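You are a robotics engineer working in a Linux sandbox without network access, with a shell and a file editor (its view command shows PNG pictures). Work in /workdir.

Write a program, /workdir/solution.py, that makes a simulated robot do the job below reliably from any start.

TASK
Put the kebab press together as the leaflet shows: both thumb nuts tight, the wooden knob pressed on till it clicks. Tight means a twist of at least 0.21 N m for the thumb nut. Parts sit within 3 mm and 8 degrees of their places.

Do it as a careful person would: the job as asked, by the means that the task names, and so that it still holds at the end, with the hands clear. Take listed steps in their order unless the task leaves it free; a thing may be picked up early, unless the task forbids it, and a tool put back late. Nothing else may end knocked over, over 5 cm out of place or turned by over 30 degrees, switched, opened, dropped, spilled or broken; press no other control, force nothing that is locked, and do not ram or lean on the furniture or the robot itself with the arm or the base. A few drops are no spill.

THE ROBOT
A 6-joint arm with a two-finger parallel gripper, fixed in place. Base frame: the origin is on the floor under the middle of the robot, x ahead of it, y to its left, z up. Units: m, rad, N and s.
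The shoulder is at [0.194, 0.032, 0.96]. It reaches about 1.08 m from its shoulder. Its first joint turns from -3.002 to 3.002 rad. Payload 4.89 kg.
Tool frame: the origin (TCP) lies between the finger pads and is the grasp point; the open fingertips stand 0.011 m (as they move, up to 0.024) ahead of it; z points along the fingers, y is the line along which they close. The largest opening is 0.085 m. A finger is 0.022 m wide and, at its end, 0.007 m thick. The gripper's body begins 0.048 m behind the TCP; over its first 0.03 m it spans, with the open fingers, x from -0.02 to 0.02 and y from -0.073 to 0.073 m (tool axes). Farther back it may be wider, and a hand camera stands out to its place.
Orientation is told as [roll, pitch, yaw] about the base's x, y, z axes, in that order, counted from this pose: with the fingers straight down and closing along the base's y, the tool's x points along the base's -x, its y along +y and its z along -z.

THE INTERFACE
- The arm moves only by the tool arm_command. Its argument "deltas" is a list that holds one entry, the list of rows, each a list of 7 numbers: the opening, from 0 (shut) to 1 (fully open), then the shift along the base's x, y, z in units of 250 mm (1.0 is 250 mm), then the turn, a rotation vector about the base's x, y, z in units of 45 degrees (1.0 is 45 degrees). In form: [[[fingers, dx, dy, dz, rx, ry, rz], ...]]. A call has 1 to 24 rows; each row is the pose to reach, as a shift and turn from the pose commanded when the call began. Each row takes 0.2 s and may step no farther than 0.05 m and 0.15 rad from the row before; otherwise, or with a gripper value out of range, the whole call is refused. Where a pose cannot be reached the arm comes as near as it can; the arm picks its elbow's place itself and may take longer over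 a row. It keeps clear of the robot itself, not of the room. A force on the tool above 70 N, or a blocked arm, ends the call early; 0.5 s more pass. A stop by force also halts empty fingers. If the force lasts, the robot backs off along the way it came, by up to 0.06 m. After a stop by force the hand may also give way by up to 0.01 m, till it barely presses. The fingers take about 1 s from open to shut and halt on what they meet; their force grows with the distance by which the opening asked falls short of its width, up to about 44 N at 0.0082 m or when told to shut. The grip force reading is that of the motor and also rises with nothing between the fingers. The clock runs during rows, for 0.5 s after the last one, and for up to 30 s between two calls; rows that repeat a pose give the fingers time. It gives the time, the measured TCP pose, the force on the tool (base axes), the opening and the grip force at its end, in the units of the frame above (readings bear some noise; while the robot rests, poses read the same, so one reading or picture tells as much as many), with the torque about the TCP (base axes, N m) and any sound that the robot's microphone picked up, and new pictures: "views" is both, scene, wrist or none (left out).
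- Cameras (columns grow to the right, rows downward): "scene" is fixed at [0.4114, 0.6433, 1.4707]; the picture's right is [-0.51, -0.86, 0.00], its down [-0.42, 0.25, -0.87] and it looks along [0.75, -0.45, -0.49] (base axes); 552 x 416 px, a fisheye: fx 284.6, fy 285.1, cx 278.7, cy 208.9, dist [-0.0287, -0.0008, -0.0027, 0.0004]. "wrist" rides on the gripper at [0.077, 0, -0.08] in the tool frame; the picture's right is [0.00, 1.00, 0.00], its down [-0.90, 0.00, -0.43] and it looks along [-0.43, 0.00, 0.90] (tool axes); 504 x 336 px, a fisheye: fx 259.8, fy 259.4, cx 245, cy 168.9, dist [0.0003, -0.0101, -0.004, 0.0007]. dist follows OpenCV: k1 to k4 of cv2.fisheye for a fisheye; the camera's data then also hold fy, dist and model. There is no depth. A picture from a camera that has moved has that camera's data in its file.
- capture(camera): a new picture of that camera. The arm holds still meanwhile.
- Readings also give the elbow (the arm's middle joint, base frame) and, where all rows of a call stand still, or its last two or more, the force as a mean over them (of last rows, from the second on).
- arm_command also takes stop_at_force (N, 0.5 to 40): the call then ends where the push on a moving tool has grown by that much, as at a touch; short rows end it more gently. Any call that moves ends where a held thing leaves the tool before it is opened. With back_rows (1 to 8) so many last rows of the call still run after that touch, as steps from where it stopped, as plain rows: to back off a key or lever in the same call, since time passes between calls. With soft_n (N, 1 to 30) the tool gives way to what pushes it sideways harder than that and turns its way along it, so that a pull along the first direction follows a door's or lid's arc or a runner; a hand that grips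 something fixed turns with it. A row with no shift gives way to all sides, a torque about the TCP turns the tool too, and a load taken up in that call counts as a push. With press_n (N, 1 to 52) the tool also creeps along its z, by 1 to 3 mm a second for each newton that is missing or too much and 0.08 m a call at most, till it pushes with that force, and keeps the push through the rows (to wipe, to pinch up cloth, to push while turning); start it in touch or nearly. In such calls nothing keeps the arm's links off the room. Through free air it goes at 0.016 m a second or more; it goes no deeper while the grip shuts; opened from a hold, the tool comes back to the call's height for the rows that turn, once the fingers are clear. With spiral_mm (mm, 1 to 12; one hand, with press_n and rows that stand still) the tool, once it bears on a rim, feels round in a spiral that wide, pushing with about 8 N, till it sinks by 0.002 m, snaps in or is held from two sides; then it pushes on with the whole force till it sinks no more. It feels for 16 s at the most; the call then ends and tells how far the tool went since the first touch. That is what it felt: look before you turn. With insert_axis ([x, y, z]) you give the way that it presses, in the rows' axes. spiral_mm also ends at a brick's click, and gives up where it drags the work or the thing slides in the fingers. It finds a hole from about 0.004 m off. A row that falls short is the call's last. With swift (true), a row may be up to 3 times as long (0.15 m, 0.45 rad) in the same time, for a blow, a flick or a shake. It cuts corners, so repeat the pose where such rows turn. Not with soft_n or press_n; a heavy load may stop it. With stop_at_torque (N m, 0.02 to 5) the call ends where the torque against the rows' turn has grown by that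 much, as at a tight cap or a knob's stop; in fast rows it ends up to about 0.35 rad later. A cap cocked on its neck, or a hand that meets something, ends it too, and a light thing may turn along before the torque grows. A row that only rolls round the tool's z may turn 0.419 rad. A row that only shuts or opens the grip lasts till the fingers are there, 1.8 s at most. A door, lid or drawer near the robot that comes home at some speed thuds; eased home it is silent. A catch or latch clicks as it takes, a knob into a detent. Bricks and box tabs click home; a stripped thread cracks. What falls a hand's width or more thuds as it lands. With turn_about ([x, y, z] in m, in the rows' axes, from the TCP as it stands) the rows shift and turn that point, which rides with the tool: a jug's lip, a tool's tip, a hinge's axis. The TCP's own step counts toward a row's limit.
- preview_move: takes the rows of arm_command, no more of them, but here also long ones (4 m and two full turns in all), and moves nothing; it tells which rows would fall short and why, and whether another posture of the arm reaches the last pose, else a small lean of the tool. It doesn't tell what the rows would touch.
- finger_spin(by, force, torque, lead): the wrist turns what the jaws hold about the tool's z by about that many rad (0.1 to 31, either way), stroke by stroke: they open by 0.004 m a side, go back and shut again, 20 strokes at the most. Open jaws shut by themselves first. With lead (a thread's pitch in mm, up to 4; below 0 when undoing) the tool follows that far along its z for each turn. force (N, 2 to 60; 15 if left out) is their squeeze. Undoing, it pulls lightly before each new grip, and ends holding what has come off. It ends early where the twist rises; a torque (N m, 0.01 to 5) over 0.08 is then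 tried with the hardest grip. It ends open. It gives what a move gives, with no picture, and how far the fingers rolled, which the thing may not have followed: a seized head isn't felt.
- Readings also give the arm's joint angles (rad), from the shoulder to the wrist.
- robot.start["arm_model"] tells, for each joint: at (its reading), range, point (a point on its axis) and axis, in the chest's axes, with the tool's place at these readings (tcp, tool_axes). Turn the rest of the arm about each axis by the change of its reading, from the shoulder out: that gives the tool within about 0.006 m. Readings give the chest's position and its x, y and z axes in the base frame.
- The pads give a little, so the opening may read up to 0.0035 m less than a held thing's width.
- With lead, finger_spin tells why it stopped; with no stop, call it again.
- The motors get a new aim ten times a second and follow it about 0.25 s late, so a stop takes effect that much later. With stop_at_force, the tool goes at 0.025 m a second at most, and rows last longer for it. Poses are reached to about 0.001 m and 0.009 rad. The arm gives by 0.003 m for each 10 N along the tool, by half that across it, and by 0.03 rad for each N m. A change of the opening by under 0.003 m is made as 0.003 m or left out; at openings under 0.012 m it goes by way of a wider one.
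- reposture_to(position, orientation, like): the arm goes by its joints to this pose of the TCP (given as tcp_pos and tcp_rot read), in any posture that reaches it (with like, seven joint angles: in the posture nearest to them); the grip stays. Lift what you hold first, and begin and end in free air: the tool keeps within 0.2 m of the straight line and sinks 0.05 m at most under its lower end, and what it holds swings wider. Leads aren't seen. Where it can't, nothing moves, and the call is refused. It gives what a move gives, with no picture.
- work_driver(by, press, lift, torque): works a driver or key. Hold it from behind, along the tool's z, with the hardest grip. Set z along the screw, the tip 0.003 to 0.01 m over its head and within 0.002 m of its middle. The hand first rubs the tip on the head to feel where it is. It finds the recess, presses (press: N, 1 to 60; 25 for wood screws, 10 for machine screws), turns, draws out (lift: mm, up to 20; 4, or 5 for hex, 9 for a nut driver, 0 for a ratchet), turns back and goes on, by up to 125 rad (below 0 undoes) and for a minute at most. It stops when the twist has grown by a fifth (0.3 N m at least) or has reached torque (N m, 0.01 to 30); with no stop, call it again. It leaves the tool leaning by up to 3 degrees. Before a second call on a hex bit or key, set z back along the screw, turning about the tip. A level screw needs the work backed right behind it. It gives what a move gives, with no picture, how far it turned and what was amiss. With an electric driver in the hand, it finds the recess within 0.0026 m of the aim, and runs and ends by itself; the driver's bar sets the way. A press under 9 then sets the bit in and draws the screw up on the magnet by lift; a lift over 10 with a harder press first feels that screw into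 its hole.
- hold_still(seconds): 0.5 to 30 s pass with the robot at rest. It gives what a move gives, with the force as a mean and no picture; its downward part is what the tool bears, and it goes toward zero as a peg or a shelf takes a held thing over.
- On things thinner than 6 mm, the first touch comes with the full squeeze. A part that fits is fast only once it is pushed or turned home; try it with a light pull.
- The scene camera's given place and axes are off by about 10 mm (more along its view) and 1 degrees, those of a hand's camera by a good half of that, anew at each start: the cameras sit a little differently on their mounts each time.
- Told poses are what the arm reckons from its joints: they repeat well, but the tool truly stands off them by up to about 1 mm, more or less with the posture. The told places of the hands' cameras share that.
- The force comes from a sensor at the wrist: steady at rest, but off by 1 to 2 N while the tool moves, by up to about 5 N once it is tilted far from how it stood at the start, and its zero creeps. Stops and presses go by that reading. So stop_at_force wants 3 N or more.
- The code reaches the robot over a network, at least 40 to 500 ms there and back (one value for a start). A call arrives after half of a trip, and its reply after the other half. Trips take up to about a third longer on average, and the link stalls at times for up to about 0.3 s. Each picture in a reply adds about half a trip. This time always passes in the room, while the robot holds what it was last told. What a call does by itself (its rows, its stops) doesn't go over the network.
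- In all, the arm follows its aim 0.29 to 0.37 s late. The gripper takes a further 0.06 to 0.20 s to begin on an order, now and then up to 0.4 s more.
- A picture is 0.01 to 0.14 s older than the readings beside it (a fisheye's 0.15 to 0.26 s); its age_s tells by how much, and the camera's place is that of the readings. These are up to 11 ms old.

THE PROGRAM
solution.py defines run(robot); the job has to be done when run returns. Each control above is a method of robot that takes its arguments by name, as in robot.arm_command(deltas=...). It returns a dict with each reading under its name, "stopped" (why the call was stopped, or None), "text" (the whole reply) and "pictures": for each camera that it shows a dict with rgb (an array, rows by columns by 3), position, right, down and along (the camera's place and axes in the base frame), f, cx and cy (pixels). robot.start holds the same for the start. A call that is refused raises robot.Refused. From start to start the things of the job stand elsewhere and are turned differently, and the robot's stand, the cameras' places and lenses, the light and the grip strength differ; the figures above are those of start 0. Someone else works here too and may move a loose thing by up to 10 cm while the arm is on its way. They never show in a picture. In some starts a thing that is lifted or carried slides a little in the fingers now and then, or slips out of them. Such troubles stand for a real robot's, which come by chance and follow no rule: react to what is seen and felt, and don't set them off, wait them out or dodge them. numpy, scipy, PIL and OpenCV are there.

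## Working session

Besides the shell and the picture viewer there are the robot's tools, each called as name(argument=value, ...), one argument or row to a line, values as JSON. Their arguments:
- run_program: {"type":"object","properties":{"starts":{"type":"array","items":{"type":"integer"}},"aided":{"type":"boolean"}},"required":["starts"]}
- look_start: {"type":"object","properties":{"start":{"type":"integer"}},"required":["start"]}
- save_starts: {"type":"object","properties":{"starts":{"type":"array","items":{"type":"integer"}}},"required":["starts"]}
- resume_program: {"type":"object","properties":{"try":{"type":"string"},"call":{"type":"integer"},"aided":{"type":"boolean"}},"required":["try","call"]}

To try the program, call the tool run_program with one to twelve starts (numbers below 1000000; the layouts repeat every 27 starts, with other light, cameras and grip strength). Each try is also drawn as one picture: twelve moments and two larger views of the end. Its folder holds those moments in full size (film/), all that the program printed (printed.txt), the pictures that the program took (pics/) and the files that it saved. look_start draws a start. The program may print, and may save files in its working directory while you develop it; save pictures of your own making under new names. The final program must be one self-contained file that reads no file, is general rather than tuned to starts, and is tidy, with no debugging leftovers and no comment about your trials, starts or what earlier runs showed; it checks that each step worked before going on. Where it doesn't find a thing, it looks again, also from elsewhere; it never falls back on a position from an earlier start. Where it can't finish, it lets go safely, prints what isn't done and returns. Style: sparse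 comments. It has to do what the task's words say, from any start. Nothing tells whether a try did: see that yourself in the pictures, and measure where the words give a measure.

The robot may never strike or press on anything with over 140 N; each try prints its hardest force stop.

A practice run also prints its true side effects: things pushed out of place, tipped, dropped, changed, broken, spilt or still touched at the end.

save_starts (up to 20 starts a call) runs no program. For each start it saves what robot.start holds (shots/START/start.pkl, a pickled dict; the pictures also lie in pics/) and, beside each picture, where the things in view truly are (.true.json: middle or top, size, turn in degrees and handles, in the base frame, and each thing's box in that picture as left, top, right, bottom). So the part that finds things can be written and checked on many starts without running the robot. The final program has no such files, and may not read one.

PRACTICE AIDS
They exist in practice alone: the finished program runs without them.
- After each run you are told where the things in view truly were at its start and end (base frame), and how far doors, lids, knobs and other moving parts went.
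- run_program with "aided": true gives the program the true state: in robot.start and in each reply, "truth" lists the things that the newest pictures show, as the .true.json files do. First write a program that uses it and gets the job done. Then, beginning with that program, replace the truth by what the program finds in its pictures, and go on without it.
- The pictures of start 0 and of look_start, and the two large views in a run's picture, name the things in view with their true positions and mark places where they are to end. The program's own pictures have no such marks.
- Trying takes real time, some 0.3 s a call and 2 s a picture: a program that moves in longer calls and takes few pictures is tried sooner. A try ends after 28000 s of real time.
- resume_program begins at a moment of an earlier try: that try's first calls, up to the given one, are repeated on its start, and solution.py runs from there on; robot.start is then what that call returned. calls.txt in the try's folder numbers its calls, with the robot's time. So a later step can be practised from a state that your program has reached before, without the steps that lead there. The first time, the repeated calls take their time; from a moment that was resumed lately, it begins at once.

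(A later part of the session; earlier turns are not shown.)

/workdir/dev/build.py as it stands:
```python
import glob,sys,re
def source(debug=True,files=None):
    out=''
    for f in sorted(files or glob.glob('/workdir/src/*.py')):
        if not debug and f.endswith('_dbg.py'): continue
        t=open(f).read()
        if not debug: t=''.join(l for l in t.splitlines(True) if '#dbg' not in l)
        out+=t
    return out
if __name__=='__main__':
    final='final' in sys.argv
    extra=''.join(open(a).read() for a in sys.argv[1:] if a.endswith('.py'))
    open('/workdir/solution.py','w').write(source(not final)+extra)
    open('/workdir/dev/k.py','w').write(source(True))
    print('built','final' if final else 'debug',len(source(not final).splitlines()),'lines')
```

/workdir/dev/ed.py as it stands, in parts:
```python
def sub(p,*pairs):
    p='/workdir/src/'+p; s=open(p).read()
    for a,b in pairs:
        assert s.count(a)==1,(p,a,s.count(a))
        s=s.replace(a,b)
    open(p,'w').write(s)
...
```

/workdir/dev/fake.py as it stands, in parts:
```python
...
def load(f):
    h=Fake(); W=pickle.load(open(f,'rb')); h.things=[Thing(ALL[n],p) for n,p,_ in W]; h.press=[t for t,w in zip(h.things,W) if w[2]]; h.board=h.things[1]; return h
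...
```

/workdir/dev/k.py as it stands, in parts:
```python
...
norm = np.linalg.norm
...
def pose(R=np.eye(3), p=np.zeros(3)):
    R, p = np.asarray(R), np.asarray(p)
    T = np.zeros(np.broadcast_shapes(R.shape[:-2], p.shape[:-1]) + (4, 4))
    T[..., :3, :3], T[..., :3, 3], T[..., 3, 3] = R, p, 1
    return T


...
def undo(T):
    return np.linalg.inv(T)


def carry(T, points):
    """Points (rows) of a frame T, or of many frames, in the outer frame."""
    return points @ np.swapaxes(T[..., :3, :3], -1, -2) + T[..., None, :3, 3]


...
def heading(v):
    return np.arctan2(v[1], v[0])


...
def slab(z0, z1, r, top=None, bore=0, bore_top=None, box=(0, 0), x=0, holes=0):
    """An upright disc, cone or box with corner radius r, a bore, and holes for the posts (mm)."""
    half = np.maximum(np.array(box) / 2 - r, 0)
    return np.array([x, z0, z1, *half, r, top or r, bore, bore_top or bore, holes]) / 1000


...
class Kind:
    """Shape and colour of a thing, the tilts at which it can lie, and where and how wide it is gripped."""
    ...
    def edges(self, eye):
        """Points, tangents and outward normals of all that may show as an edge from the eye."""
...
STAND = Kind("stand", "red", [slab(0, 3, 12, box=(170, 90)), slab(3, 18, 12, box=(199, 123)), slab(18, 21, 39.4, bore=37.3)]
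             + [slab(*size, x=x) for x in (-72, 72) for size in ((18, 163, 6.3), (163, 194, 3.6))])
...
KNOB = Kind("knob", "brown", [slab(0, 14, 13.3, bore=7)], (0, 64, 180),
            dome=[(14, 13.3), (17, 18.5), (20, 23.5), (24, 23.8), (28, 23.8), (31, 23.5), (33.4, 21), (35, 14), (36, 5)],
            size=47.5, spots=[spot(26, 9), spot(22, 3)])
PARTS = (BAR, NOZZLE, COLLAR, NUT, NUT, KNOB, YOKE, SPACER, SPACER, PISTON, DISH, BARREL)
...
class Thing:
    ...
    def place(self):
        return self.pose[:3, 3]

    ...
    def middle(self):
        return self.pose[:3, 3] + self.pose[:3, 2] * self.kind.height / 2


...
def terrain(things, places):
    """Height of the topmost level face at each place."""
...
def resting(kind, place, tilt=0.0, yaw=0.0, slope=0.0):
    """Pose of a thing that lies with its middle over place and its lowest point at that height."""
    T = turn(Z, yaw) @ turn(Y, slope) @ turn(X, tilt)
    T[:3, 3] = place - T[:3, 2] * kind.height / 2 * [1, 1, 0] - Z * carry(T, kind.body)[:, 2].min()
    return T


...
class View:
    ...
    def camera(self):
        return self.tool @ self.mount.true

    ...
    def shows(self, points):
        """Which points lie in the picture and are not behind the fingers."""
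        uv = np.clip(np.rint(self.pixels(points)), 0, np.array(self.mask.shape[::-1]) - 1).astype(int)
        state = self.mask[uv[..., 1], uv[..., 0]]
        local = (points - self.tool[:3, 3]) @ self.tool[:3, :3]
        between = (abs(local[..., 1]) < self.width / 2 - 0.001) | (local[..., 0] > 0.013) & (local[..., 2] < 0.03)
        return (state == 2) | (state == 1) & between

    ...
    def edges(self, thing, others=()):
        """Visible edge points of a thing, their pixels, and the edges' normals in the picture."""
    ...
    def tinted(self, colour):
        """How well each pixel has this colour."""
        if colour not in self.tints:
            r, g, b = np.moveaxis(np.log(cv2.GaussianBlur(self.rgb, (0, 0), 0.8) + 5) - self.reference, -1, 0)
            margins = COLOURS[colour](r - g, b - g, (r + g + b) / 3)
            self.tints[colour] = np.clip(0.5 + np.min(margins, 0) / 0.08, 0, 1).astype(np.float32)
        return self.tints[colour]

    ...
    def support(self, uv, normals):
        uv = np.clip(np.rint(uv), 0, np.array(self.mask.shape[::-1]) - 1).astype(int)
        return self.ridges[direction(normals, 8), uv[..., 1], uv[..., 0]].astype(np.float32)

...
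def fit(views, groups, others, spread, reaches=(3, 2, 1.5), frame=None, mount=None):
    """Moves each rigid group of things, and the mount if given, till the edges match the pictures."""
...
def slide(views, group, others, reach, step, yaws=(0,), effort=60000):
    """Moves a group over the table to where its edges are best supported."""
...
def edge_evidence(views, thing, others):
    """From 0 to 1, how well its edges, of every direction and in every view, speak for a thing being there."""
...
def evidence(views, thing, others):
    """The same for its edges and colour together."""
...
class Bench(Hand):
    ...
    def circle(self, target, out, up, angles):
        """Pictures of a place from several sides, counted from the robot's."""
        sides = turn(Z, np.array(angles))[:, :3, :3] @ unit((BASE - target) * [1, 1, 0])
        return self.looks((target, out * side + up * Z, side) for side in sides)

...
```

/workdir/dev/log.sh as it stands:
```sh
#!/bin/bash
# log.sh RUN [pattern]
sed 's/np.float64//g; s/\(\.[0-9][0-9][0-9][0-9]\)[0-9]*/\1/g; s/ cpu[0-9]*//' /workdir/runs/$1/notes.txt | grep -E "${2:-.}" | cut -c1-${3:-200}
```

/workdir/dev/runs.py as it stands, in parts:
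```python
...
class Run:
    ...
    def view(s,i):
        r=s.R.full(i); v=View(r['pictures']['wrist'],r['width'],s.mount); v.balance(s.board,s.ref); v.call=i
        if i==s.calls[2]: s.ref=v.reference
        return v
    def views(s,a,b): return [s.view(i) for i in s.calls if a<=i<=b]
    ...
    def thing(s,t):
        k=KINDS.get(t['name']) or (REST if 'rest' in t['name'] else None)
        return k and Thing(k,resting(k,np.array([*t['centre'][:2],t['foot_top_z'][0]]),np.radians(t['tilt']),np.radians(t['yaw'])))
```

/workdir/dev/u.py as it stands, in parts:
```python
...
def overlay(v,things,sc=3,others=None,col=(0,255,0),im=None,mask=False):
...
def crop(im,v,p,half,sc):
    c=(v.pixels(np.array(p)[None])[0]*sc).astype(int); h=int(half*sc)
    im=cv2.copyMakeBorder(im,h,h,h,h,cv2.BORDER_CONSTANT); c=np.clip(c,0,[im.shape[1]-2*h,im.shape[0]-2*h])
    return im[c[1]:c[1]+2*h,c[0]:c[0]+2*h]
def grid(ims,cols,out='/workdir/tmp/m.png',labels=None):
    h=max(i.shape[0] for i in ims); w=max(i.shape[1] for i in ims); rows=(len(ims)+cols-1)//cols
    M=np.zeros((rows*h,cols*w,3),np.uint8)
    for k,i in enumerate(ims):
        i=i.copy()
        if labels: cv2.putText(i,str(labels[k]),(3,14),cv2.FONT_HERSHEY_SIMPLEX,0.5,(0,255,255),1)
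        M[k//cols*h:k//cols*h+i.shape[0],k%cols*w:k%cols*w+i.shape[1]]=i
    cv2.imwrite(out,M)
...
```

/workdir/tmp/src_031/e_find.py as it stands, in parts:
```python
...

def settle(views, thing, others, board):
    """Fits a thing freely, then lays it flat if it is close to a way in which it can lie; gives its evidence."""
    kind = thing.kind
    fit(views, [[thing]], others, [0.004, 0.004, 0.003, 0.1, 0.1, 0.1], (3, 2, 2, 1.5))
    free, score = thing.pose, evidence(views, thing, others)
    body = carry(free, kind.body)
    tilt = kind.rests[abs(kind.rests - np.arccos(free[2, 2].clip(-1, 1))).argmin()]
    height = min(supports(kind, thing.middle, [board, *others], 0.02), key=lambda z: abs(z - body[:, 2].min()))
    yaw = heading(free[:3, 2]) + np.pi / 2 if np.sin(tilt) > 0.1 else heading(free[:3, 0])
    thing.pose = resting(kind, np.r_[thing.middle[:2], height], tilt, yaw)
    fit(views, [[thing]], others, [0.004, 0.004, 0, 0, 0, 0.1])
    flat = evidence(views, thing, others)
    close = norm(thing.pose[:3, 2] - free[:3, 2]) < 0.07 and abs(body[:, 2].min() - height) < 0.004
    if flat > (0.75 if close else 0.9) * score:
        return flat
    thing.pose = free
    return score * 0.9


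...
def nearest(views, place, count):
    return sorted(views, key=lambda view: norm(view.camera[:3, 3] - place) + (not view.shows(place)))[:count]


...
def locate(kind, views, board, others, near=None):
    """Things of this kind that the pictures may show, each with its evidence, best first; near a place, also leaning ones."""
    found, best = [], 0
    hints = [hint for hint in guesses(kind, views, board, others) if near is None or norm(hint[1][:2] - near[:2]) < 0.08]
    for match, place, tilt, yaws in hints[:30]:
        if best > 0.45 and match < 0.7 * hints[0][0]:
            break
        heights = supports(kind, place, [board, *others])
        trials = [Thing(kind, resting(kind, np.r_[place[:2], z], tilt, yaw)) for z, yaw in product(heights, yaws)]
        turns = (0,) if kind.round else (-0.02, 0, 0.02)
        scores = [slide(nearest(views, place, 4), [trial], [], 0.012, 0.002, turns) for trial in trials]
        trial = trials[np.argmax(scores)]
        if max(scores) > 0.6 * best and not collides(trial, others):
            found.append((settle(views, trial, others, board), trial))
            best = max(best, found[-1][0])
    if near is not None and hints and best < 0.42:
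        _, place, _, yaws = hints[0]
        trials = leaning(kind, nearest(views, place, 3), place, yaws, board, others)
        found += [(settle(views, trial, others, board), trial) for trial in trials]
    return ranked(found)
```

View /workdir/tmp/m.png

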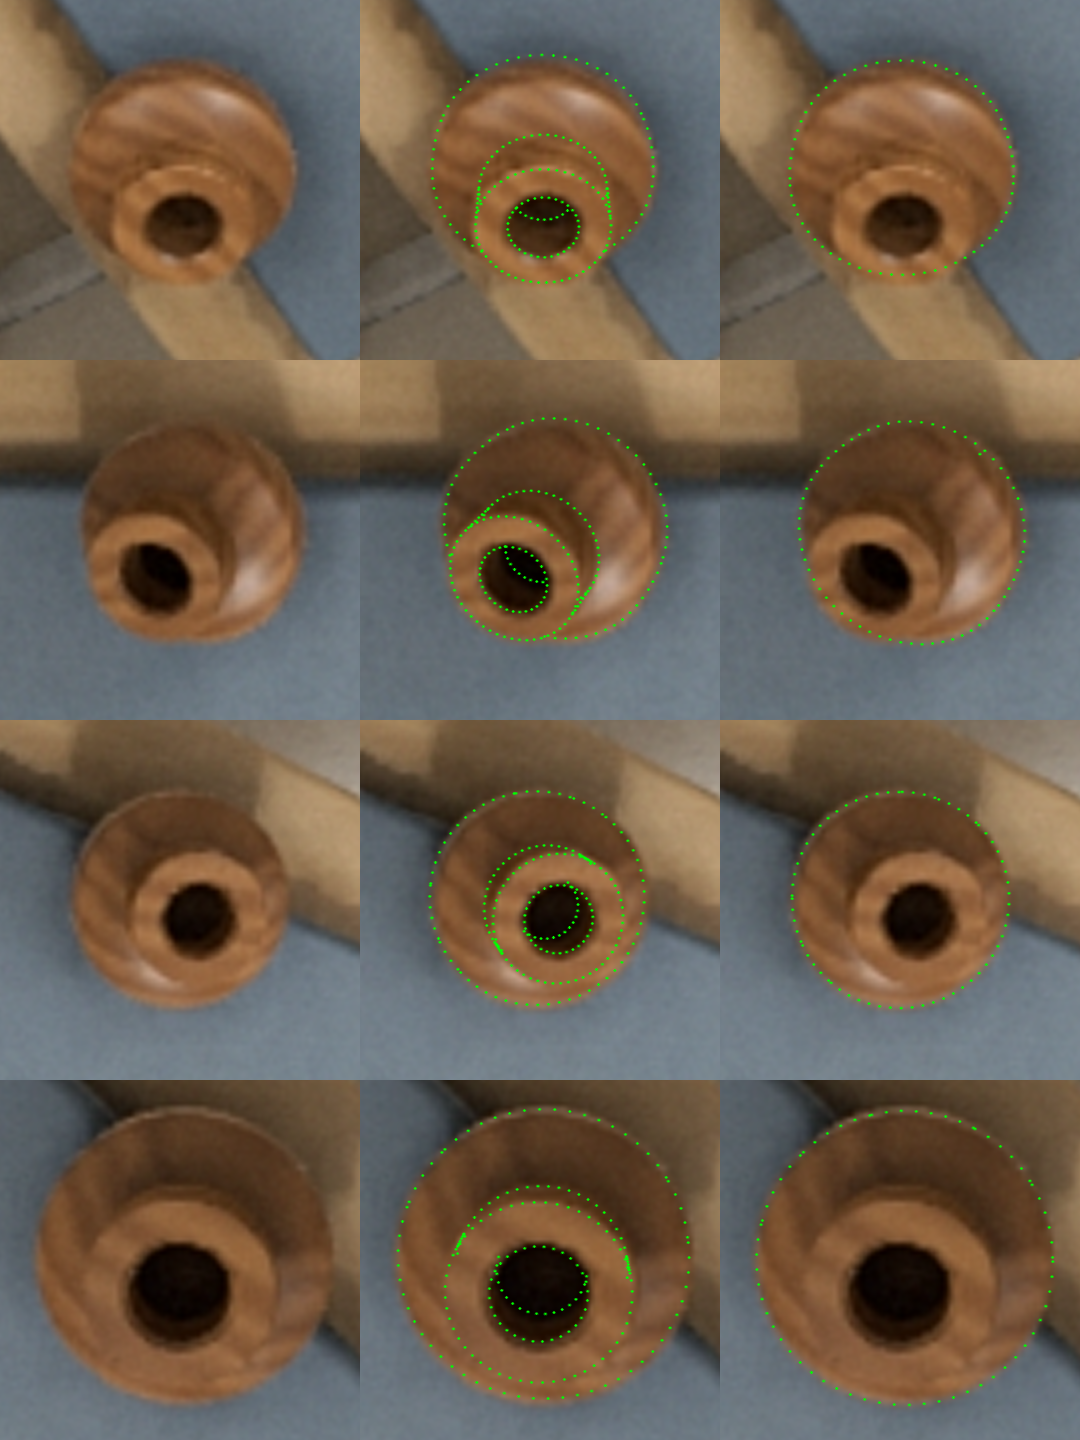

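```bash
cd /workdir/dev && export OMP_NUM_THREADS=1 OPENBLAS_NUM_THREADS=1 && python3 - <<'E'
from ed import *
sub('e_find.py',('''def settle(views''','''def sunk(thing, board):
    """Whether the thing would be stuck in the board."""
    core = carry(thing.pose, thing.kind.core)
    return np.any(core[:, 2] < terrain([board], core) - 0.005)


def settle(views'''),
('''    flat = evidence(views, thing, others)
''','''    flat = evidence(views, thing, others) * (not sunk(thing, board))
'''),
('''    return score * 0.9
''','''    return score * (0.5 if sunk(thing, board) else 0.9)
'''),
('''        trials = [Thing(kind, resting(kind, np.r_[place[:2], z], tilt, yaw)) for z, yaw in product(heights, yaws)]
        turns = (0,) if kind.round else (-0.02, 0, 0.02)
        scores = [slide(nearest(views, place, 4), [trial], [], 0.012, 0.002, turns) for trial in trials]
''','''        trials = [Thing(kind, resting(kind, np.r_[place[:2], z], tilt, yaw)) for z, yaw in product(heights, yaws)]
        turns = (0,) if kind.round else (-0.02, 0, 0.02)
        scores = [slide(nearest(views, place, 4), [trial], [], 0.012, 0.002, turns) * (1 - sunk(trial, board) / 2)
                  for trial in trials]
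'''))
E
cat > t31.py <<'E'
from runs import *
R=Run('032_start95')
for vs in (R.views(452,458),R.views(424,451)):
    p=np.array([-0.0265,-0.6865,0.77])
    for s,t in locate(KNOB,vs,R.board,[],p)[:4]: print(round(s,2),t.middle,np.degrees(np.arccos(t.pose[2,2])))
    print()
E
python3 t31.py; ls t*.py | xargs head -n 3 | grep -B1 -A1 -i "locate\|survey" | head -40
```

```text
0.4 [-0.0261 -0.6866  0.77  ] 180.0
0.25 [-0.0262 -0.6875  0.772 ] 63.99999999910569
0.24 [-0.0264 -0.6866  0.7575] 2.5000419363884427
0.24 [-0.0264 -0.6866  0.7575] 2.7503524788779887

0.39 [-0.0266 -0.6863  0.77  ] 179.99999879258172
0.27 [-0.0265 -0.6854  0.772 ] 64.00000000079308
0.26 [-0.025  -0.6868  0.7671] 4.896212380363825
0.21 [-0.03   -0.6866  0.761 ] 32.28547183411635

==> t8.py <==
"""survey detection on the first tour of each run"""
from runs import *
```

```bash
cd /workdir/dev && export OMP_NUM_THREADS=1 OPENBLAS_NUM_THREADS=1 && nproc && cat > t32.py <<'E'
"""locate with and without the sunk test, on the views before every noted locate of a part near the board's edge"""
from runs import *
import multiprocessing as mp
def work(name):
    R=Run(name); out=[]
    for l in R.notes:
        m=re.match(r'\[(\d+) .*?\] locate [\d.]+ (.*?) \[(.*?)\] t(\d+)',l)
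        if not m: continue
        i=int(m[1]); kind=[k for k in PARTS+(STAND,) if k.name==m[2]][0]; p=np.array(m[3].split(),float)
        loc=carry(undo(R.board.pose),p[None])[0]
        if abs(abs(loc[1])-.17)>.035 and abs(abs(loc[0])-.43)>.035: continue
        calls=[c for c in R.calls if c<=i]; close=i>25 and calls[-1]==i
        vs=[R.view(c) for c in (calls[-3:] if close else calls[-7:])]
        res=[]
        for f in (lambda *a:False,sunk):
            K.sunk=f
            r=[(s,t) for s,t in locate(kind,vs,R.board,[],p) if norm(t.middle-p)<.05][:1]
            res.append([(round(s,2),np.round((t.middle-p)*1000).tolist(),round(np.degrees(np.arccos(t.pose[2,2].clip(-1,1))))) for s,t in r])
        out.append(f"{name} {i} {kind.name} t{m[4]} {'SAME' if res[0]==res[1] else 'DIFF'} {res}")
    return out
if __name__=='__main__':
    names=['031_start77','031_start78','031_start66','027_start1','027_start26','027_start3','027_start9','027_start15','027_start20','030_start64','030_start61','030_start65']
    with mp.Pool(min(6,os.cpu_count())) as P:
        for o in P.imap(work,names): print('\n'.join(o),flush=True)
E
timeout 560 python3 t32.py 2>&1 | sed 's/np.float[0-9]*//g' > ../tmp/t32.txt; grep -c SAME ../tmp/t32.txt; grep -v SAME ../tmp/t32.txt | cut -c1-200; grep SAME ../tmp/t32.txt | grep -v " t0 " | cut -c1-120
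```

```text
1
54
031_start78 133 collar t30 DIFF [[((0.2), [1.0, -1.0, -1.0], 53)], [((0.2), [-1.0, 0.0, 0.0], 30)]]
031_start77 20 collar t30 SAME [[((0.37), [-0.0, -0.0, 0.0], 30)], [((0.37), [-0.0, -0.0, 0.0], 30)]]
031_start77 237 collar t30 SAME [[((0.48), [0.0, 0.0, 0.0], 30)], [((0.48), [0.0, 0.0, 0.0], 30)]]
031_start78 21 collar t30 SAME [[((0.23), [-0.0, -0.0, 0.0], 30)], [((0.23), [-0.0, -0.0, 0.0], 30)]]
031_start78 314 collar t30 SAME [[((0.5), [0.0, -0.0, 0.0], 30)], [((0.5), [0.0, -0.0, 0.0], 30)]]
031_start66 299 knob t64 SAME [[((0.35), [2.0, -5.0, -0.0], 64)], [((0.35), [2.0, -5.0, -0.0], 64)]]
031_start66 306 knob t64 SAME [[((0.38), [-0.0, 0.0, -0.0], 64)], [((0.38), [-0.0, 0.0, -0.0], 64)]]
027_start9 18 collar t30 SAME [[((0.38), [0.0, 0.0, 0.0], 30)], [((0.38), [0.0, 0.0, 0.0], 30)]]
027_start9 308 collar t30 SAME [[((0.5), [0.0, -0.0, 0.0], 30)], [((0.5), [0.0, -0.0, 0.0], 30)]]
027_start20 20 knob t64 SAME [[((0.31), [-0.0, 0.0, -0.0], 64)], [((0.31), [-0.0, 0.0, -0.0], 64)]]
027_start20 306 knob t64 SAME [[((0.32), [2.0, -1.0, -0.0], 64)], [((0.32), [2.0, -1.0, -0.0], 64)]]
027_start20 317 knob t64 SAME [[((0.24), [11.0, -1.0, -0.0], 64)], [((0.24), [11.0, -1.0, -0.0], 64)]]
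027_start20 326 knob t64 SAME [[], []]
027_start20 335 knob t64 SAME [[((0.31), [2.0, -2.0, -0.0], 64)], [((0.31), [2.0, -2.0, -0.0], 64)]]
027_start20 344 knob t64 SAME [[], []]
027_start20 364 knob t64 SAME [[((0.23), [0.0, -0.0, -0.0], 64)], [((0.23), [0.0, -0.0, -0.0], 64)]]
030_start64 18 collar t30 SAME [[((0.39), [-0.0, -0.0, 0.0], 30)], [((0.39), [-0.0, -0.0, 0.0], 30)]]
030_start64 264 collar t25 SAME [[((0.51), [-0.0, -0.0, -0.0], 25)], [((0.51), [-0.0, -0.0, -0.0], 25)]]
```

```bash
cd /workdir && cat runs/027_start20/printed.txt; dev/log.sh 027_start20 . 170 | awk -F'[][ ]' '$2>=298' | grep -v "confirm .* \(stand\|dish\)" | head -50; echo; for r in runs/03[012]_* runs/027_*; do echo -n "$(basename $r): "; grep -c "DOUBT" $r/notes.txt | tr '\n' ' '; grep -c "SPIRAL" $r/notes.txt | tr '\n' ' '; grep -c SLID $r/notes.txt | tr '\n' ' '; grep -c "move over" $r/notes.txt| tr '\n' ' '; grep -c TROUBLE $r/notes.txt; done | column -c 160
```

```text
[300 1104s] seek 0.32 knob [ 1.0021 -0.0575  0.76  ] t64 err[ 8.1 -2.5 -0. ] tt64
[306 1124s] locate 0.3 knob [ 0.9928 -0.0551  0.76  ] t64 err[-1.2 -0.1 -0. ] tt64
[317 1165s] locate 0.3 knob [ 0.9928 -0.0551  0.76  ] t64 err[-1.2 -0.1 -0. ] tt64
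[326 1195s] locate 0.3 knob [ 0.9928 -0.0551  0.76  ] t64 err[-1.2 -0.1 -0. ] tt64
[335 1224s] locate 0.3 knob [ 0.9928 -0.0551  0.76  ] t64 err[-1.2 -0.1 -0. ] tt64
[344 1256s] locate 0.3 knob [ 0.9928 -0.0551  0.76  ] t64 err[-1.2 -0.1 -0. ] tt64
[355 1288s] seek 0.17 knob [1.2496 0.0397 0.76  ] t64 err[255.6  94.7  -0. ] tt64
[364 1321s] locate 0.3 knob [ 0.9928 -0.0551  0.76  ] t64 err[-1.2 -0.1 -0. ] tt64
[364 1321s] move over [ 0.8652 -0.0293  0.769 ] 0.2674 [0.06 0.1  0.  ]
[367 1337s] confirm 0.27 knob [ 0.9956 -0.0559  0.76  ] t64 err[ 1.6 -0.9 -0. ] tt64
[370 1343s] gripped 0.0472 [-0.5687 -0.6793  0.0214] [ 0.2 -0.9  0.1]
[371 1344s] bias 0.26 [-0.6 -0.7 -0.3  0.5  5.  -2.1] knob [ 0.9961 -0.0563  0.7607] t64 err[ 2.1 -1.3  0.7] tt64
[375 1354s] held  0.26 0.3 [-5.6  0.   8.5 -0.   4.4  0. ] knob [ 0.8528 -0.0412  0.7935] t74 err[-1.2 -1.2 -1.5] tt74
[385 1377s] locate 0.46 knob [ 0.8573 -0.0372  0.772 ] t64 err[ 1.3 -1.2 -1. ] tt63
[385 1377s] == knob [0.28 0.36 0.  ]
[387 1382s] confirm 0.43 knob [ 0.8578 -0.036   0.772 ] t64 err[ 1.8 -0.  -1. ] tt63
[390 1388s] gripped 0.0476 [ 0.5136 -0.0488 -0.0005] [ 0.3 -1.2 -0.1]
[391 1389s] bias 0.33 [ 0.  -0.6 -0.8 -0.3 -0.7 -0.2] knob [ 0.8576 -0.0369  0.773 ] t64 err[ 0.6  0.1 -0. ] tt63
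[395 1400s] held SLID 0.24 0.47 [ 1.2  0.   0.5 -0.   0.3  0. ] knob [0.7561 0.3337 1.0077] t0 err[ 0.1 -1.3 -0.3] tt1
[397 1403s] held  0.46 0.45 [ 0.   0.  -0.4 -0.  25.2  0. ] knob [0.7572 0.3337 1.0066] t0 err[ 0.2 -1.3 -0.4] tt1
[397 1403s] red 46 0.93
[399 1406s] entry 225 at 221.6 off [-0.5465  0.8041] F[0.2, -1.5, 0.5] M[0.25, -0.02, 0.0] w0.0476  
[400 1408s] down at 213.6 F[-0.2, -1.4, 0.8] M[0.18, 0.0, -0.01] w0.0476 stopped in row 6: touch 
[403 1413s] confirm 0.38 knob [0.7568 0.3344 0.983 ] t0 err[ 0.8 -1.6 -1. ] tt0
[403 1413s] seated [-0.8867 -0.5224] [-0.1232 -0.1541]
[405 1419s] knob touch F[0.6, -1.0, 1.3] M[0.22, 0.04, 0.01] w0.0000 stopped in row 7: touch 
[411 1425s] knob F[-0.4, -1.9, 15.1] M[0.18, 0.08, 0.0] w0.0000  heard: snap
bash: column: command not found
```

```bash
cd /workdir/dev && export OMP_NUM_THREADS=1 OPENBLAS_NUM_THREADS=1 && cat > t33.py <<'E'
from runs import *
R=Run('027_start20')
vs=R.views(301,306)
p=np.array([0.9928,-0.0551,0.76])
f=locate(KNOB,vs,R.board,[],p)
for s,t in f[:4]: print(round(s,2),round(edge_evidence(vs,t,[]),2),t.middle,np.degrees(np.arccos(t.pose[2,2])))
t=f[0][1]
ims=[]
for v in vs+R.views(367,367):
    ims.append(crop(overlay(v,[],4),v,p,45,4))
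    im=overlay(v,[],4); P,uv,n=v.edges(t,[]); s=v.support(uv,n)
    for q,w in zip(uv,s): cv2.circle(im,tuple(np.rint((q+.5)*4-.5).astype(int)),2,(0,255,0) if w>.25 else (0,0,255),-1)
    ims.append(crop(im,v,p,45,4))
    g=cv2.resize((v.tinted('brown')*255).astype(np.uint8),None,fx=4,fy=4); ims.append(crop(cv2.merge([g]*3),v,p,45,4))
grid(ims,3)
E
python3 t33.py; cd ..; for r in runs/03[012]_* runs/027_*; do echo -n "$(basename $r):$(grep -c DOUBT $r/notes.txt)/$(grep -c SPIRAL $r/notes.txt)/$(grep -c SLID $r/notes.txt)/$(grep -c 'move over' $r/notes.txt)/$(grep -c TROUBLE $r/notes.txt)  "; done
```

```text
0.32 0.32 [ 0.9946 -0.056   0.76  ] 64.00000000565011
0.3 0.3 [ 0.9928 -0.0551  0.76  ] 63.999999995570974
0.3 0.3 [ 0.9927 -0.0551  0.76  ] 63.999999995684156
0.3 0.3 [ 0.9927 -0.0551  0.76  ] 63.99999999813472
030_start54:0/1/3/1/0  030_start56:0/0/6/0/0  030_start58:0/2/8/0/0  030_start59:0/1/1/0/1  030_start60:0/1/2/0/0  030_start61:0/0/2/2/1  030_start62:0/1/8/0/0  030_start64:0/2/5/0/0  030_start65:0/1/5/1/3  031_start66:0/1/6/1/1  031_start67:0/0/4/1/0  031_start68:0/0/0/0/7  031_start72:0/1/6/1/0  031_start73:0/0/2/0/0  031_start75:0/0/4/0/0  031_start76:1/1/1/0/0  031_start77:0/0/3/0/0  031_start78:0/2/3/0/1  031_start79:0/0/8/0/0  032_start14:0/0/1/0/0  032_start41:0/1/5/0/1  032_start68:0/0/5/0/1  032_start95:0/1/11/0/6  027_start1:0/0/3/0/0  027_start15:0/5/8/0/2  027_start16:0/0/2/0/1  027_start17:0/0/1/1/0  027_start20:0/2/7/1/0  027_start26:1/0/1/2/1  027_start3:0/4/2/1/0  027_start9:0/0/2/0/1  
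```

View /workdir/tmp/m.png

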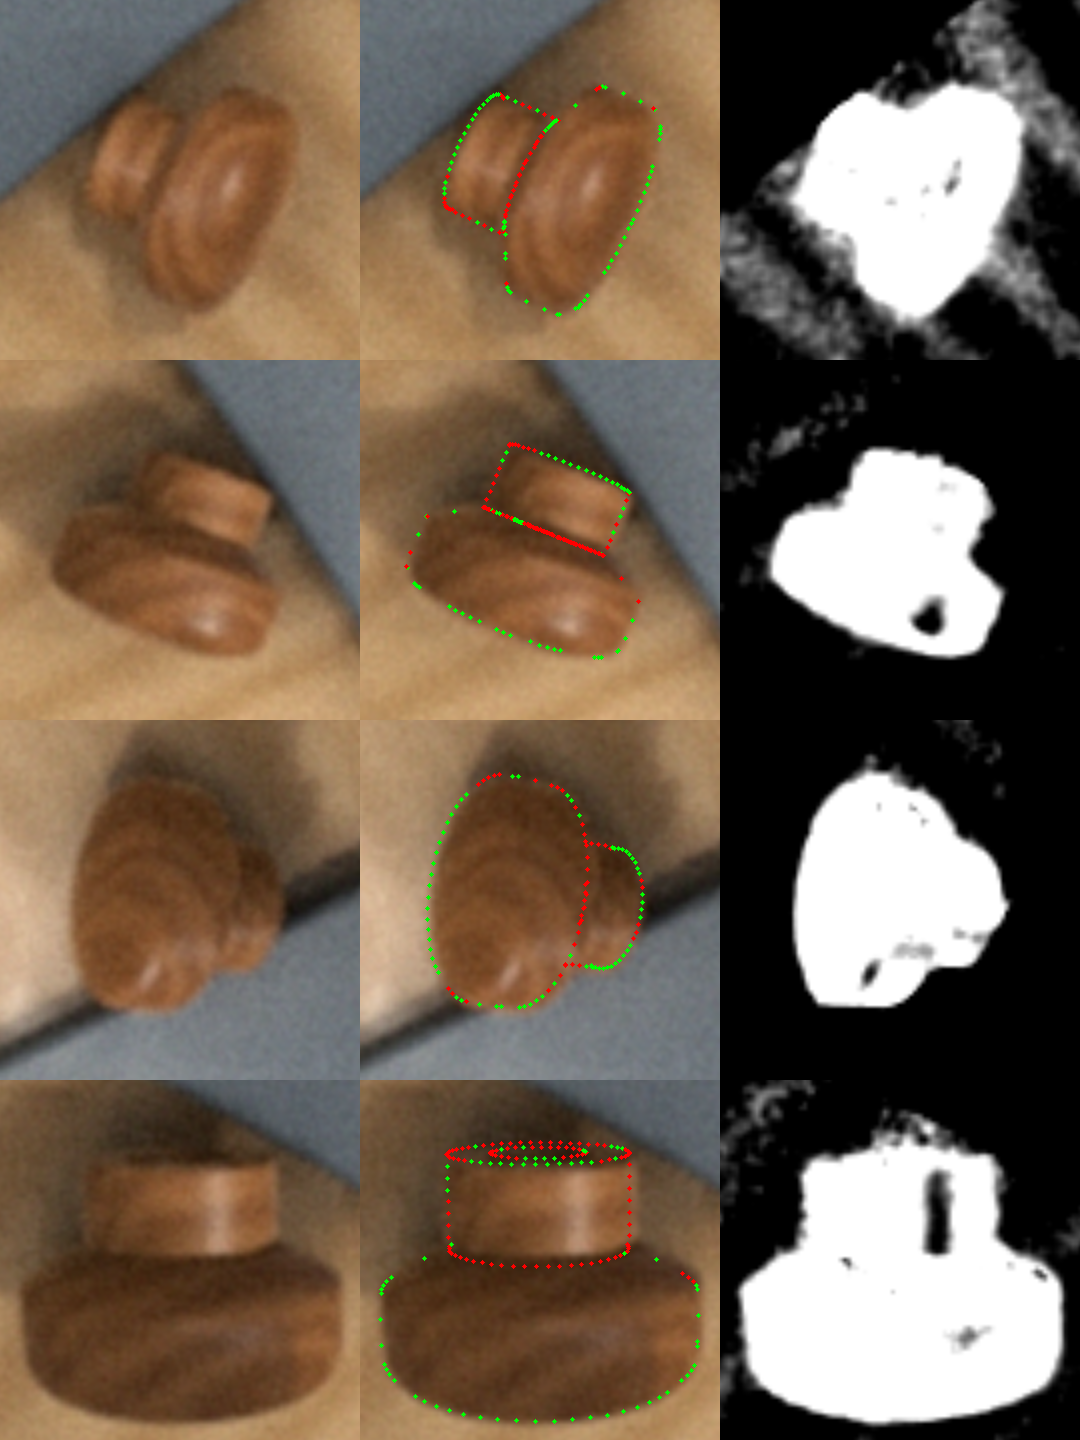

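```bash
cd /workdir/dev && export OMP_NUM_THREADS=1 OPENBLAS_NUM_THREADS=1 && cat > t34.py <<'E'
from runs import *
cases=[]
for name in ['027_start20','031_start66','032_start95','027_start26','030_start65','030_start61','031_start72']:
    R=Run(name); last=None
    for l in R.notes:
        m=re.match(r'\[(\d+) .*?\] locate ([\d.]+) knob \[(.*?)\] t(\d+)',l)
        if not m: continue
        i=int(m[1]); p=np.array(m[3].split(),float)
        calls=[c for c in R.calls if c<=i]
        if i<40 or (last is not None and norm(last-p)<.003): continue
        vs=[R.view(c) for c in calls[-3:]]
        if max(norm(v.camera[:3,3]-p) for v in vs)>.3 or not all(v.shows(p) for v in vs): continue
        last=p
        f=[(s,t) for s,t in locate(KNOB,vs,R.board,[],p) if norm(t.middle-p)<.03]
        if f: cases.append((name,i,vs,f[0][1].pose)); print(name,i,round(f[0][0],2),round(np.degrees(np.arccos(f[0][1].pose[2,2].clip(-1,1)))))
pickle.dump(cases,open('../tmp/knobs.pkl','wb'))
E
python3 t34.py; cat > t35.py <<'E'
from u import *
cases=pickle.load(open('../tmp/knobs.pkl','rb'))
def make(p):
    h,r,b,z2,z3,R,z4,r4,z5,r5,z0=p
    return Kind("knob","brown",[slab(z0,h,r,bore=b)],(0,64,180),dome=[(h,r),((h+z2)/2,(r+R)/2),(z2,R-.3),((2*z2+z3)/3,R),((z2+2*z3)/3,R),(z3,R-.3),(z4,r4),(z5,r5),(36,5)])
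def score(p,show=False):
    k=make(p); out=[]
    for name,i,vs,T in cases:
        t=Thing(k,T); fit(vs,[[t]],[],[.003]*3+[.05]*3,(3,2,1.5)); out.append(edge_evidence(vs,t,[]))
        if show: print(name,i,round(out[-1],2),round(np.degrees(np.arccos(t.pose[2,2].clip(-1,1))),1),round(carry(t.pose,k.body)[:,2].min(),4))
    return np.mean(out)
p=np.array([14,13.3,7,20,31,23.8,33.4,21,35,14,0.]); best=score(p,True); print(best)
for step in (1,1,.5,.25):
    for j in range(10):
        for s in (-1,1):
            while True:
                q=p.copy(); q[j]+=s*step*(.5 if j in(1,2,5) else 1)
                if q[8]>35.8 or q[6]>q[8]-.4 or q[4]>q[6]-.4: break
                v=score(q)
                if v>best+.0005: p,best=q,v
                else: break
    print(step,p,best,flush=True)
score(p,True)
E
timeout 500 python3 t35.py
```

```text
027_start20 306 0.32 64
027_start20 385 0.47 64
031_start66 261 0.36 180
031_start66 306 0.38 64
032_start95 379 0.52 0
032_start95 415 0.57 0
032_start95 458 0.4 180
032_start95 535 0.4 64
027_start26 308 0.4 180
027_start26 330 0.34 107
030_start65 375 0.56 0
030_start61 273 0.58 0
030_start61 314 0.47 180
030_start61 337 0.41 64
031_start72 273 0.59 0
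027_start20 306 0.33 67.1 0.74
027_start20 385 0.51 60.9 0.7524
031_start66 261 0.37 177.4 0.7412
031_start66 306 0.37 66.2 0.7524
032_start95 379 0.54 0.2 0.7513
032_start95 415 0.6 0.6 0.7508
032_start95 458 0.41 178.1 0.7533
032_start95 535 0.43 62.4 0.7412
027_start26 308 0.42 177.6 0.7408
027_start26 330 0.38 107.4 0.7503
030_start65 375 0.61 1.5 0.7506
030_start61 273 0.61 1.5 0.7511
030_start61 314 0.48 177.7 0.7527
030_start61 337 0.42 60.6 0.7531
031_start72 273 0.61 1.0 0.7514
0.4725104357562552
1 [12.  13.3  7.5 19.  30.  23.8 33.4 20.  35.  15.   0. ] 0.49712431407414315
1 [12.  13.8  7.5 18.  30.  23.8 33.4 20.  35.  15.   0. ] 0.5016789056772988
0.5 [12.  13.8  7.5 17.5 29.  23.8 33.4 20.  35.  15.   0. ] 0.5070840610623171
0.25 [11.75 13.8   7.5  17.5  28.75 23.8  33.4  20.   35.   15.    0.  ] 0.5087027472282956
027_start20 306 0.39 64.7 0.7401
027_start20 385 0.52 62.8 0.7532
031_start66 261 0.43 178.8 0.7401
031_start66 306 0.46 64.1 0.7519
032_start95 379 0.55 0.4 0.7535
032_start95 415 0.61 0.9 0.753
032_start95 458 0.47 178.9 0.752
032_start95 535 0.46 64.3 0.7407
027_start26 308 0.45 179.5 0.7401
027_start26 330 0.43 103.6 0.7522
030_start65 375 0.62 1.2 0.7529
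030_start61 273 0.61 1.2 0.7534
030_start61 314 0.53 179.0 0.752
030_start61 337 0.49 61.8 0.7527
031_start72 273 0.61 0.8 0.7538
```

```bash
cd /workdir/dev && export OMP_NUM_THREADS=1 OPENBLAS_NUM_THREADS=1 && cat > t36.py <<'E'
from u import *
cases=pickle.load(open('../tmp/knobs.pkl','rb'))
def make(p):
    h,r,b,z2,z3,R,z4,r4,z5,r5,z0=p
    return Kind("knob","brown",[slab(z0,h,r,bore=b)],(0,64,180),dome=[(h,r),((h+z2)/2,(r+R)/2),(z2,R-.3),((2*z2+z3)/3,R),((z2+2*z3)/3,R),(z3,R-.3),(z4,r4),(z5,r5),(36,5)])
def score(p,show=False):
    k=make(p); out=[]
    for name,i,vs,T in cases:
        tilt=np.arccos(T[2,2].clip(-1,1)); j=abs(k.rests-tilt).argmin()
        if abs(k.rests[j]-tilt)>.2: continue
        t=Thing(k,T); z=.74 if carry(T,k.body)[:,2].min()<.746 else .752
        t.pose=resting(k,np.r_[t.middle[:2],z],k.rests[j],heading(T[:3,2])+np.pi/2 if j==1 else 0)
        fit(vs,[[t]],[],[.003,.003,0,0,0,.1],(3,2,1.5)); out.append(edge_evidence(vs,t,[]))
    if show: print(p,np.round(out,2),np.mean(out).round(3))
    return np.mean(out)
score([14,13.3,7,20,31,23.8,33.4,21,35,14,0.],1)
p=np.array([12,13.6,7.5,18,30,23.8,33.4,20,35,15,0.]); best=score(p,True)
for step in (.5,.25):
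    for j in range(10):
        for s in (-1,1):
            while True:
                q=p.copy(); q[j]+=s*step*(.5 if j in(1,2,5) else 1)
                if q[8]>35.8 or q[6]>q[8]-.4 or q[4]>q[6]-.4: break
                v=score(q)
                if v>best+.0005: p,best=q,v
                else: break
    score(p,True)
E
timeout 500 python3 t36.py
```

```text
[14, 13.3, 7, 20, 31, 23.8, 33.4, 21, 35, 14, 0.0] [0.31 0.47 0.35 0.38 0.53 0.57 0.4  0.39 0.4  0.57 0.59 0.48 0.41 0.59] 0.459
[12.  13.6  7.5 18.  30.  23.8 33.4 20.  35.  15.   0. ] [0.38 0.5  0.41 0.47 0.54 0.6  0.45 0.44 0.45 0.6  0.6  0.51 0.44 0.58] 0.498
[12.  13.6  7.5 17.5 30.  23.8 33.4 20.5 34.5 15.   0. ] [0.38 0.51 0.42 0.47 0.54 0.61 0.45 0.45 0.44 0.62 0.6  0.51 0.47 0.56] 0.502
[11.75  13.6    7.5   17.5   30.    23.675 33.15  20.5   34.5   15.     0.   ] [0.38 0.51 0.42 0.48 0.54 0.61 0.46 0.45 0.45 0.63 0.59 0.52 0.47 0.57] 0.505
```

```bash
cd /workdir && python3 - <<'E'
import glob,re,numpy as np
rows=[]
for f in sorted(glob.glob('runs/02[6-9]*/notes.txt')+glob.glob('runs/03*/notes.txt')):
    for l in open(f):
        m=re.match(r'\[(\d+) .*?\] (locate|seek) ([\d.]+) (.*?) \[(.*?)\] t(\d+) err\[(.*?)\]',l.replace('np.float64',''))
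        if m:
            e=np.linalg.norm(np.array(m[7].split(),float)); s=float(m[3])
            if (e>8 and s>.14) or (e<=8 and s<.34): rows.append((e>8,m[2],round(s,2),m[4],'t'+m[6],round(e),f.split('/')[1],m[1]))
for r in sorted(rows): print(*r)
E
```

```text
False locate 0.19 thumb nut t0 2 031_start78 21
False locate 0.2 piston t0 4 026_start26 288
False locate 0.23 collar t30 2 031_start78 21
False locate 0.23 piston t0 2 026_start9 226
False locate 0.26 piston t0 2 026_start26 281
False locate 0.28 thumb nut t0 1 030_start64 18
False locate 0.29 dish t0 1 027_start1 18
False locate 0.29 dish t0 2 027_start20 20
False locate 0.29 knob t180 2 027_start26 254
False locate 0.29 knob t180 2 027_start26 254
False locate 0.3 knob t64 1 027_start20 306
False locate 0.3 knob t64 1 027_start20 317
False locate 0.3 knob t64 1 027_start20 326
False locate 0.3 knob t64 1 027_start20 335
False locate 0.3 knob t64 1 027_start20 344
False locate 0.3 knob t64 1 027_start20 364
False locate 0.31 dish t0 1 027_start3 19
False locate 0.31 dish t0 2 031_start75 19
False locate 0.32 crossbar t0 3 030_start59 21
False locate 0.32 dish t0 1 030_start60 18
False locate 0.32 nozzle t0 2 030_start59 21
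False locate 0.33 barrel t0 2 027_start3 19
False locate 0.33 crossbar t0 2 031_start78 21
False locate 0.33 nozzle t0 1 027_start3 19
False locate 0.33 nozzle t0 1 030_start54 19
False locate 0.33 nozzle t0 2 031_start78 21
False locate 0.33 spacer t84 1 027_start15 97
False locate 0.33 spacer t90 1 027_start15 125
False locate 0.33 spacer t90 2 032_start41 104
False locate 0.33 yoke t0 2 031_start78 21
False seek 0.32 thumb nut t0 1 030_start64 191
False seek 0.33 dish t0 2 027_start20 40
True locate 0.15 piston t99 266 026_start26 817
True locate 0.16 piston t0 220 026_start9 478
True locate 0.16 piston t99 261 026_start26 557
True locate 0.16 piston t99 266 026_start26 422
True locate 0.16 piston t99 367 026_start9 613
True locate 0.18 piston t0 219 026_start9 756
True locate 0.18 piston t0 220 026_start9 352
True locate 0.18 piston t0 227 026_start9 226
True locate 0.19 piston t102 368 026_start9 889
True locate 0.19 piston t29 239 026_start26 833
True locate 0.2 piston t21 245 026_start26 573
True locate 0.2 piston t25 244 026_start26 445
True locate 0.2 piston t25 244 026_start26 455
True locate 0.2 piston t25 244 026_start26 471
True locate 0.2 piston t25 244 026_start26 494
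True locate 0.2 piston t25 244 026_start26 513
True locate 0.2 piston t25 244 026_start26 531
True locate 0.2 piston t99 263 026_start26 706
True locate 0.2 piston t99 340 026_start26 722
True locate 0.2 piston t99 340 026_start26 732
True locate 0.2 piston t99 340 026_start26 747
True locate 0.2 piston t99 340 026_start26 775
True locate 0.2 piston t99 340 026_start26 792
True locate 0.21 piston t20 245 026_start9 378
True locate 0.21 piston t20 245 026_start9 393
True locate 0.21 piston t20 245 026_start9 779
True locate 0.21 piston t20 246 026_start9 368
True locate 0.21 piston t20 247 026_start9 795
True locate 0.21 piston t23 228 026_start26 1012
True locate 0.21 piston t23 228 026_start26 980
True locate 0.21 piston t23 228 026_start26 996
True locate 0.21 piston t24 244 026_start26 317
True locate 0.21 piston t24 244 026_start26 326
True locate 0.21 piston t24 250 026_start9 923
True locate 0.21 piston t24 251 026_start9 906
True locate 0.21 piston t90 118 026_start9 232
True locate 0.22 piston t103 340 026_start26 1028
True locate 0.22 piston t103 340 026_start26 1046
True locate 0.22 piston t103 340 026_start26 1064
True locate 0.22 piston t21 233 026_start9 939
True locate 0.22 piston t23 246 026_start9 669
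True locate 0.22 piston t23 247 026_start9 636
True locate 0.22 piston t23 247 026_start9 653
True locate 0.22 piston t24 252 026_start9 494
True locate 0.22 piston t24 253 026_start9 510
True locate 0.22 piston t24 253 026_start9 526
True locate 0.22 piston t28 223 026_start26 386
True locate 0.22 piston t28 223 026_start26 397
True locate 0.22 piston t28 224 026_start26 343
True locate 0.22 piston t28 224 026_start26 366
True locate 0.22 piston t30 252 026_start9 811
True locate 0.22 piston t30 252 026_start9 835
True locate 0.22 piston t30 252 026_start9 847
True locate 0.22 piston t30 252 026_start9 864
True locate 0.23 piston t19 242 026_start9 281
True locate 0.23 piston t19 244 026_start9 265
True locate 0.23 piston t19 245 026_start9 248
True locate 0.23 piston t19 245 026_start9 292
True locate 0.23 piston t19 245 026_start9 302
True locate 0.23 piston t19 245 026_start9 325
True locate 0.23 piston t88 340 026_start26 850
True locate 0.23 piston t88 340 026_start26 866
True locate 0.23 piston t96 342 026_start26 589
True locate 0.23 piston t96 342 026_start26 599
True locate 0.23 piston t96 342 026_start26 615
True locate 0.23 piston t96 342 026_start26 642
True locate 0.23 piston t96 342 026_start26 658
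True locate 0.23 piston t99 383 026_start9 692
True locate 0.23 piston t99 383 026_start9 704
True locate 0.23 piston t99 383 026_start9 730
True locate 0.24 piston t88 381 026_start9 555
True locate 0.24 piston t88 381 026_start9 568
True locate 0.24 piston t88 381 026_start9 587
True locate 0.24 piston t99 337 026_start26 888
True locate 0.24 piston t99 337 026_start26 914
True locate 0.24 piston t99 337 026_start26 931
True locate 0.25 piston t99 377 026_start9 416
True locate 0.25 piston t99 377 026_start9 428
True locate 0.25 piston t99 377 026_start9 452
True locate 0.29 knob t64 9 027_start20 20
True locate 0.29 piston t89 389 026_start9 962
True locate 0.29 piston t89 389 026_start9 975
True locate 0.29 piston t89 389 026_start9 985
True locate 0.46 knob t0 12 032_start95 458
True seek 0.15 piston t0 251 026_start26 311
True seek 0.15 piston t0 701 026_start9 318
True seek 0.15 piston t99 323 026_start26 843
True seek 0.16 piston t0 101 026_start9 789
True seek 0.16 piston t0 308 026_start26 652
True seek 0.16 piston t0 359 026_start9 857
True seek 0.16 piston t0 380 026_start26 767
True seek 0.16 piston t0 386 026_start26 504
True seek 0.16 piston t100 329 026_start26 582
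True seek 0.16 piston t8 381 026_start26 633
True seek 0.16 piston t94 363 026_start26 1056
True seek 0.16 piston t99 250 026_start26 337
True seek 0.16 piston t99 253 026_start26 438
True seek 0.16 piston t99 254 026_start26 699
True seek 0.16 piston t99 263 026_start26 881
True seek 0.16 piston t99 267 026_start26 609
True seek 0.16 piston t99 286 026_start9 646
True seek 0.16 piston t99 299 026_start9 548
True seek 0.16 piston t99 312 026_start9 312
True seek 0.16 piston t99 332 026_start9 444
True seek 0.16 piston t99 353 026_start9 721
True seek 0.16 piston t99 390 026_start26 523
True seek 0.17 knob t64 273 027_start20 355
True seek 0.17 piston t0 65 026_start26 860
True seek 0.17 piston t0 70 026_start26 465
True seek 0.17 piston t0 77 026_start9 386
True seek 0.17 piston t0 381 026_start26 906
True seek 0.17 piston t99 229 026_start9 520
True seek 0.17 piston t99 256 026_start26 973
True seek 0.17 piston t99 270 026_start9 805
True seek 0.17 piston t99 285 026_start26 900
True seek 0.17 piston t99 304 026_start9 409
True seek 0.17 piston t99 305 026_start26 359
True seek 0.17 piston t99 336 026_start26 1022
True seek 0.17 piston t99 338 026_start26 924
True seek 0.17 piston t99 339 026_start9 714
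True seek 0.17 piston t99 341 026_start9 577
True seek 0.17 piston t99 350 026_start9 541
True seek 0.17 piston t99 376 026_start9 685
True seek 0.17 piston t99 392 026_start26 759
True seek 0.18 piston t0 56 026_start26 1006
True seek 0.18 piston t0 217 026_start26 304
True seek 0.18 piston t0 218 026_start26 566
True seek 0.18 piston t0 219 026_start26 966
True seek 0.18 piston t0 220 026_start26 431
True seek 0.18 piston t0 220 026_start26 826
True seek 0.18 piston t1 101 026_start9 504
True seek 0.18 piston t99 213 026_start26 627
True seek 0.18 piston t99 283 026_start26 487
True seek 0.18 piston t99 287 026_start9 916
True seek 0.18 piston t99 288 026_start9 772
True seek 0.18 piston t99 298 026_start26 989
True seek 0.18 piston t99 305 026_start26 740
True seek 0.18 piston t99 305 026_start26 875
True seek 0.18 piston t99 334 026_start26 715
True seek 0.18 piston t99 336 026_start26 352
True seek 0.18 piston t99 350 026_start9 828
True seek 0.18 piston t99 351 026_start9 679
True seek 0.18 piston t99 364 026_start9 258
True seek 0.18 piston t99 375 026_start9 955
True seek 0.18 piston t99 376 026_start9 822
True seek 0.19 dish t0 337 027_start1 45
True seek 0.19 piston t0 122 026_start9 662
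True seek 0.19 piston t0 228 026_start9 624
True seek 0.19 piston t1 101 026_start9 630
True seek 0.19 piston t99 227 026_start26 1039
True seek 0.19 piston t99 259 026_start26 297
True seek 0.19 piston t99 281 026_start9 933
True seek 0.19 piston t99 334 026_start9 438
True seek 0.19 piston t99 344 026_start26 785
True seek 0.19 piston t99 350 026_start9 948
True seek 0.19 piston t99 376 026_start9 403
True seek 0.19 piston t99 379 026_start9 535
True seek 0.19 piston t99 384 026_start26 378
True seek 0.2 piston t0 219 026_start26 692
True seek 0.2 piston t0 222 026_start9 488
True seek 0.21 piston t0 221 026_start9 900
True seek 0.21 piston t0 229 026_start9 242
True seek 0.21 piston t0 230 026_start9 362
True seek 0.21 piston t99 339 026_start26 480
True seek 0.22 piston t0 121 026_start9 274
True seek 0.22 piston t0 222 026_start9 766
True seek 0.24 dish t0 316 027_start20 54
True seek 0.27 dish t0 327 027_start20 47
True seek 0.32 knob t64 8 027_start20 300
```

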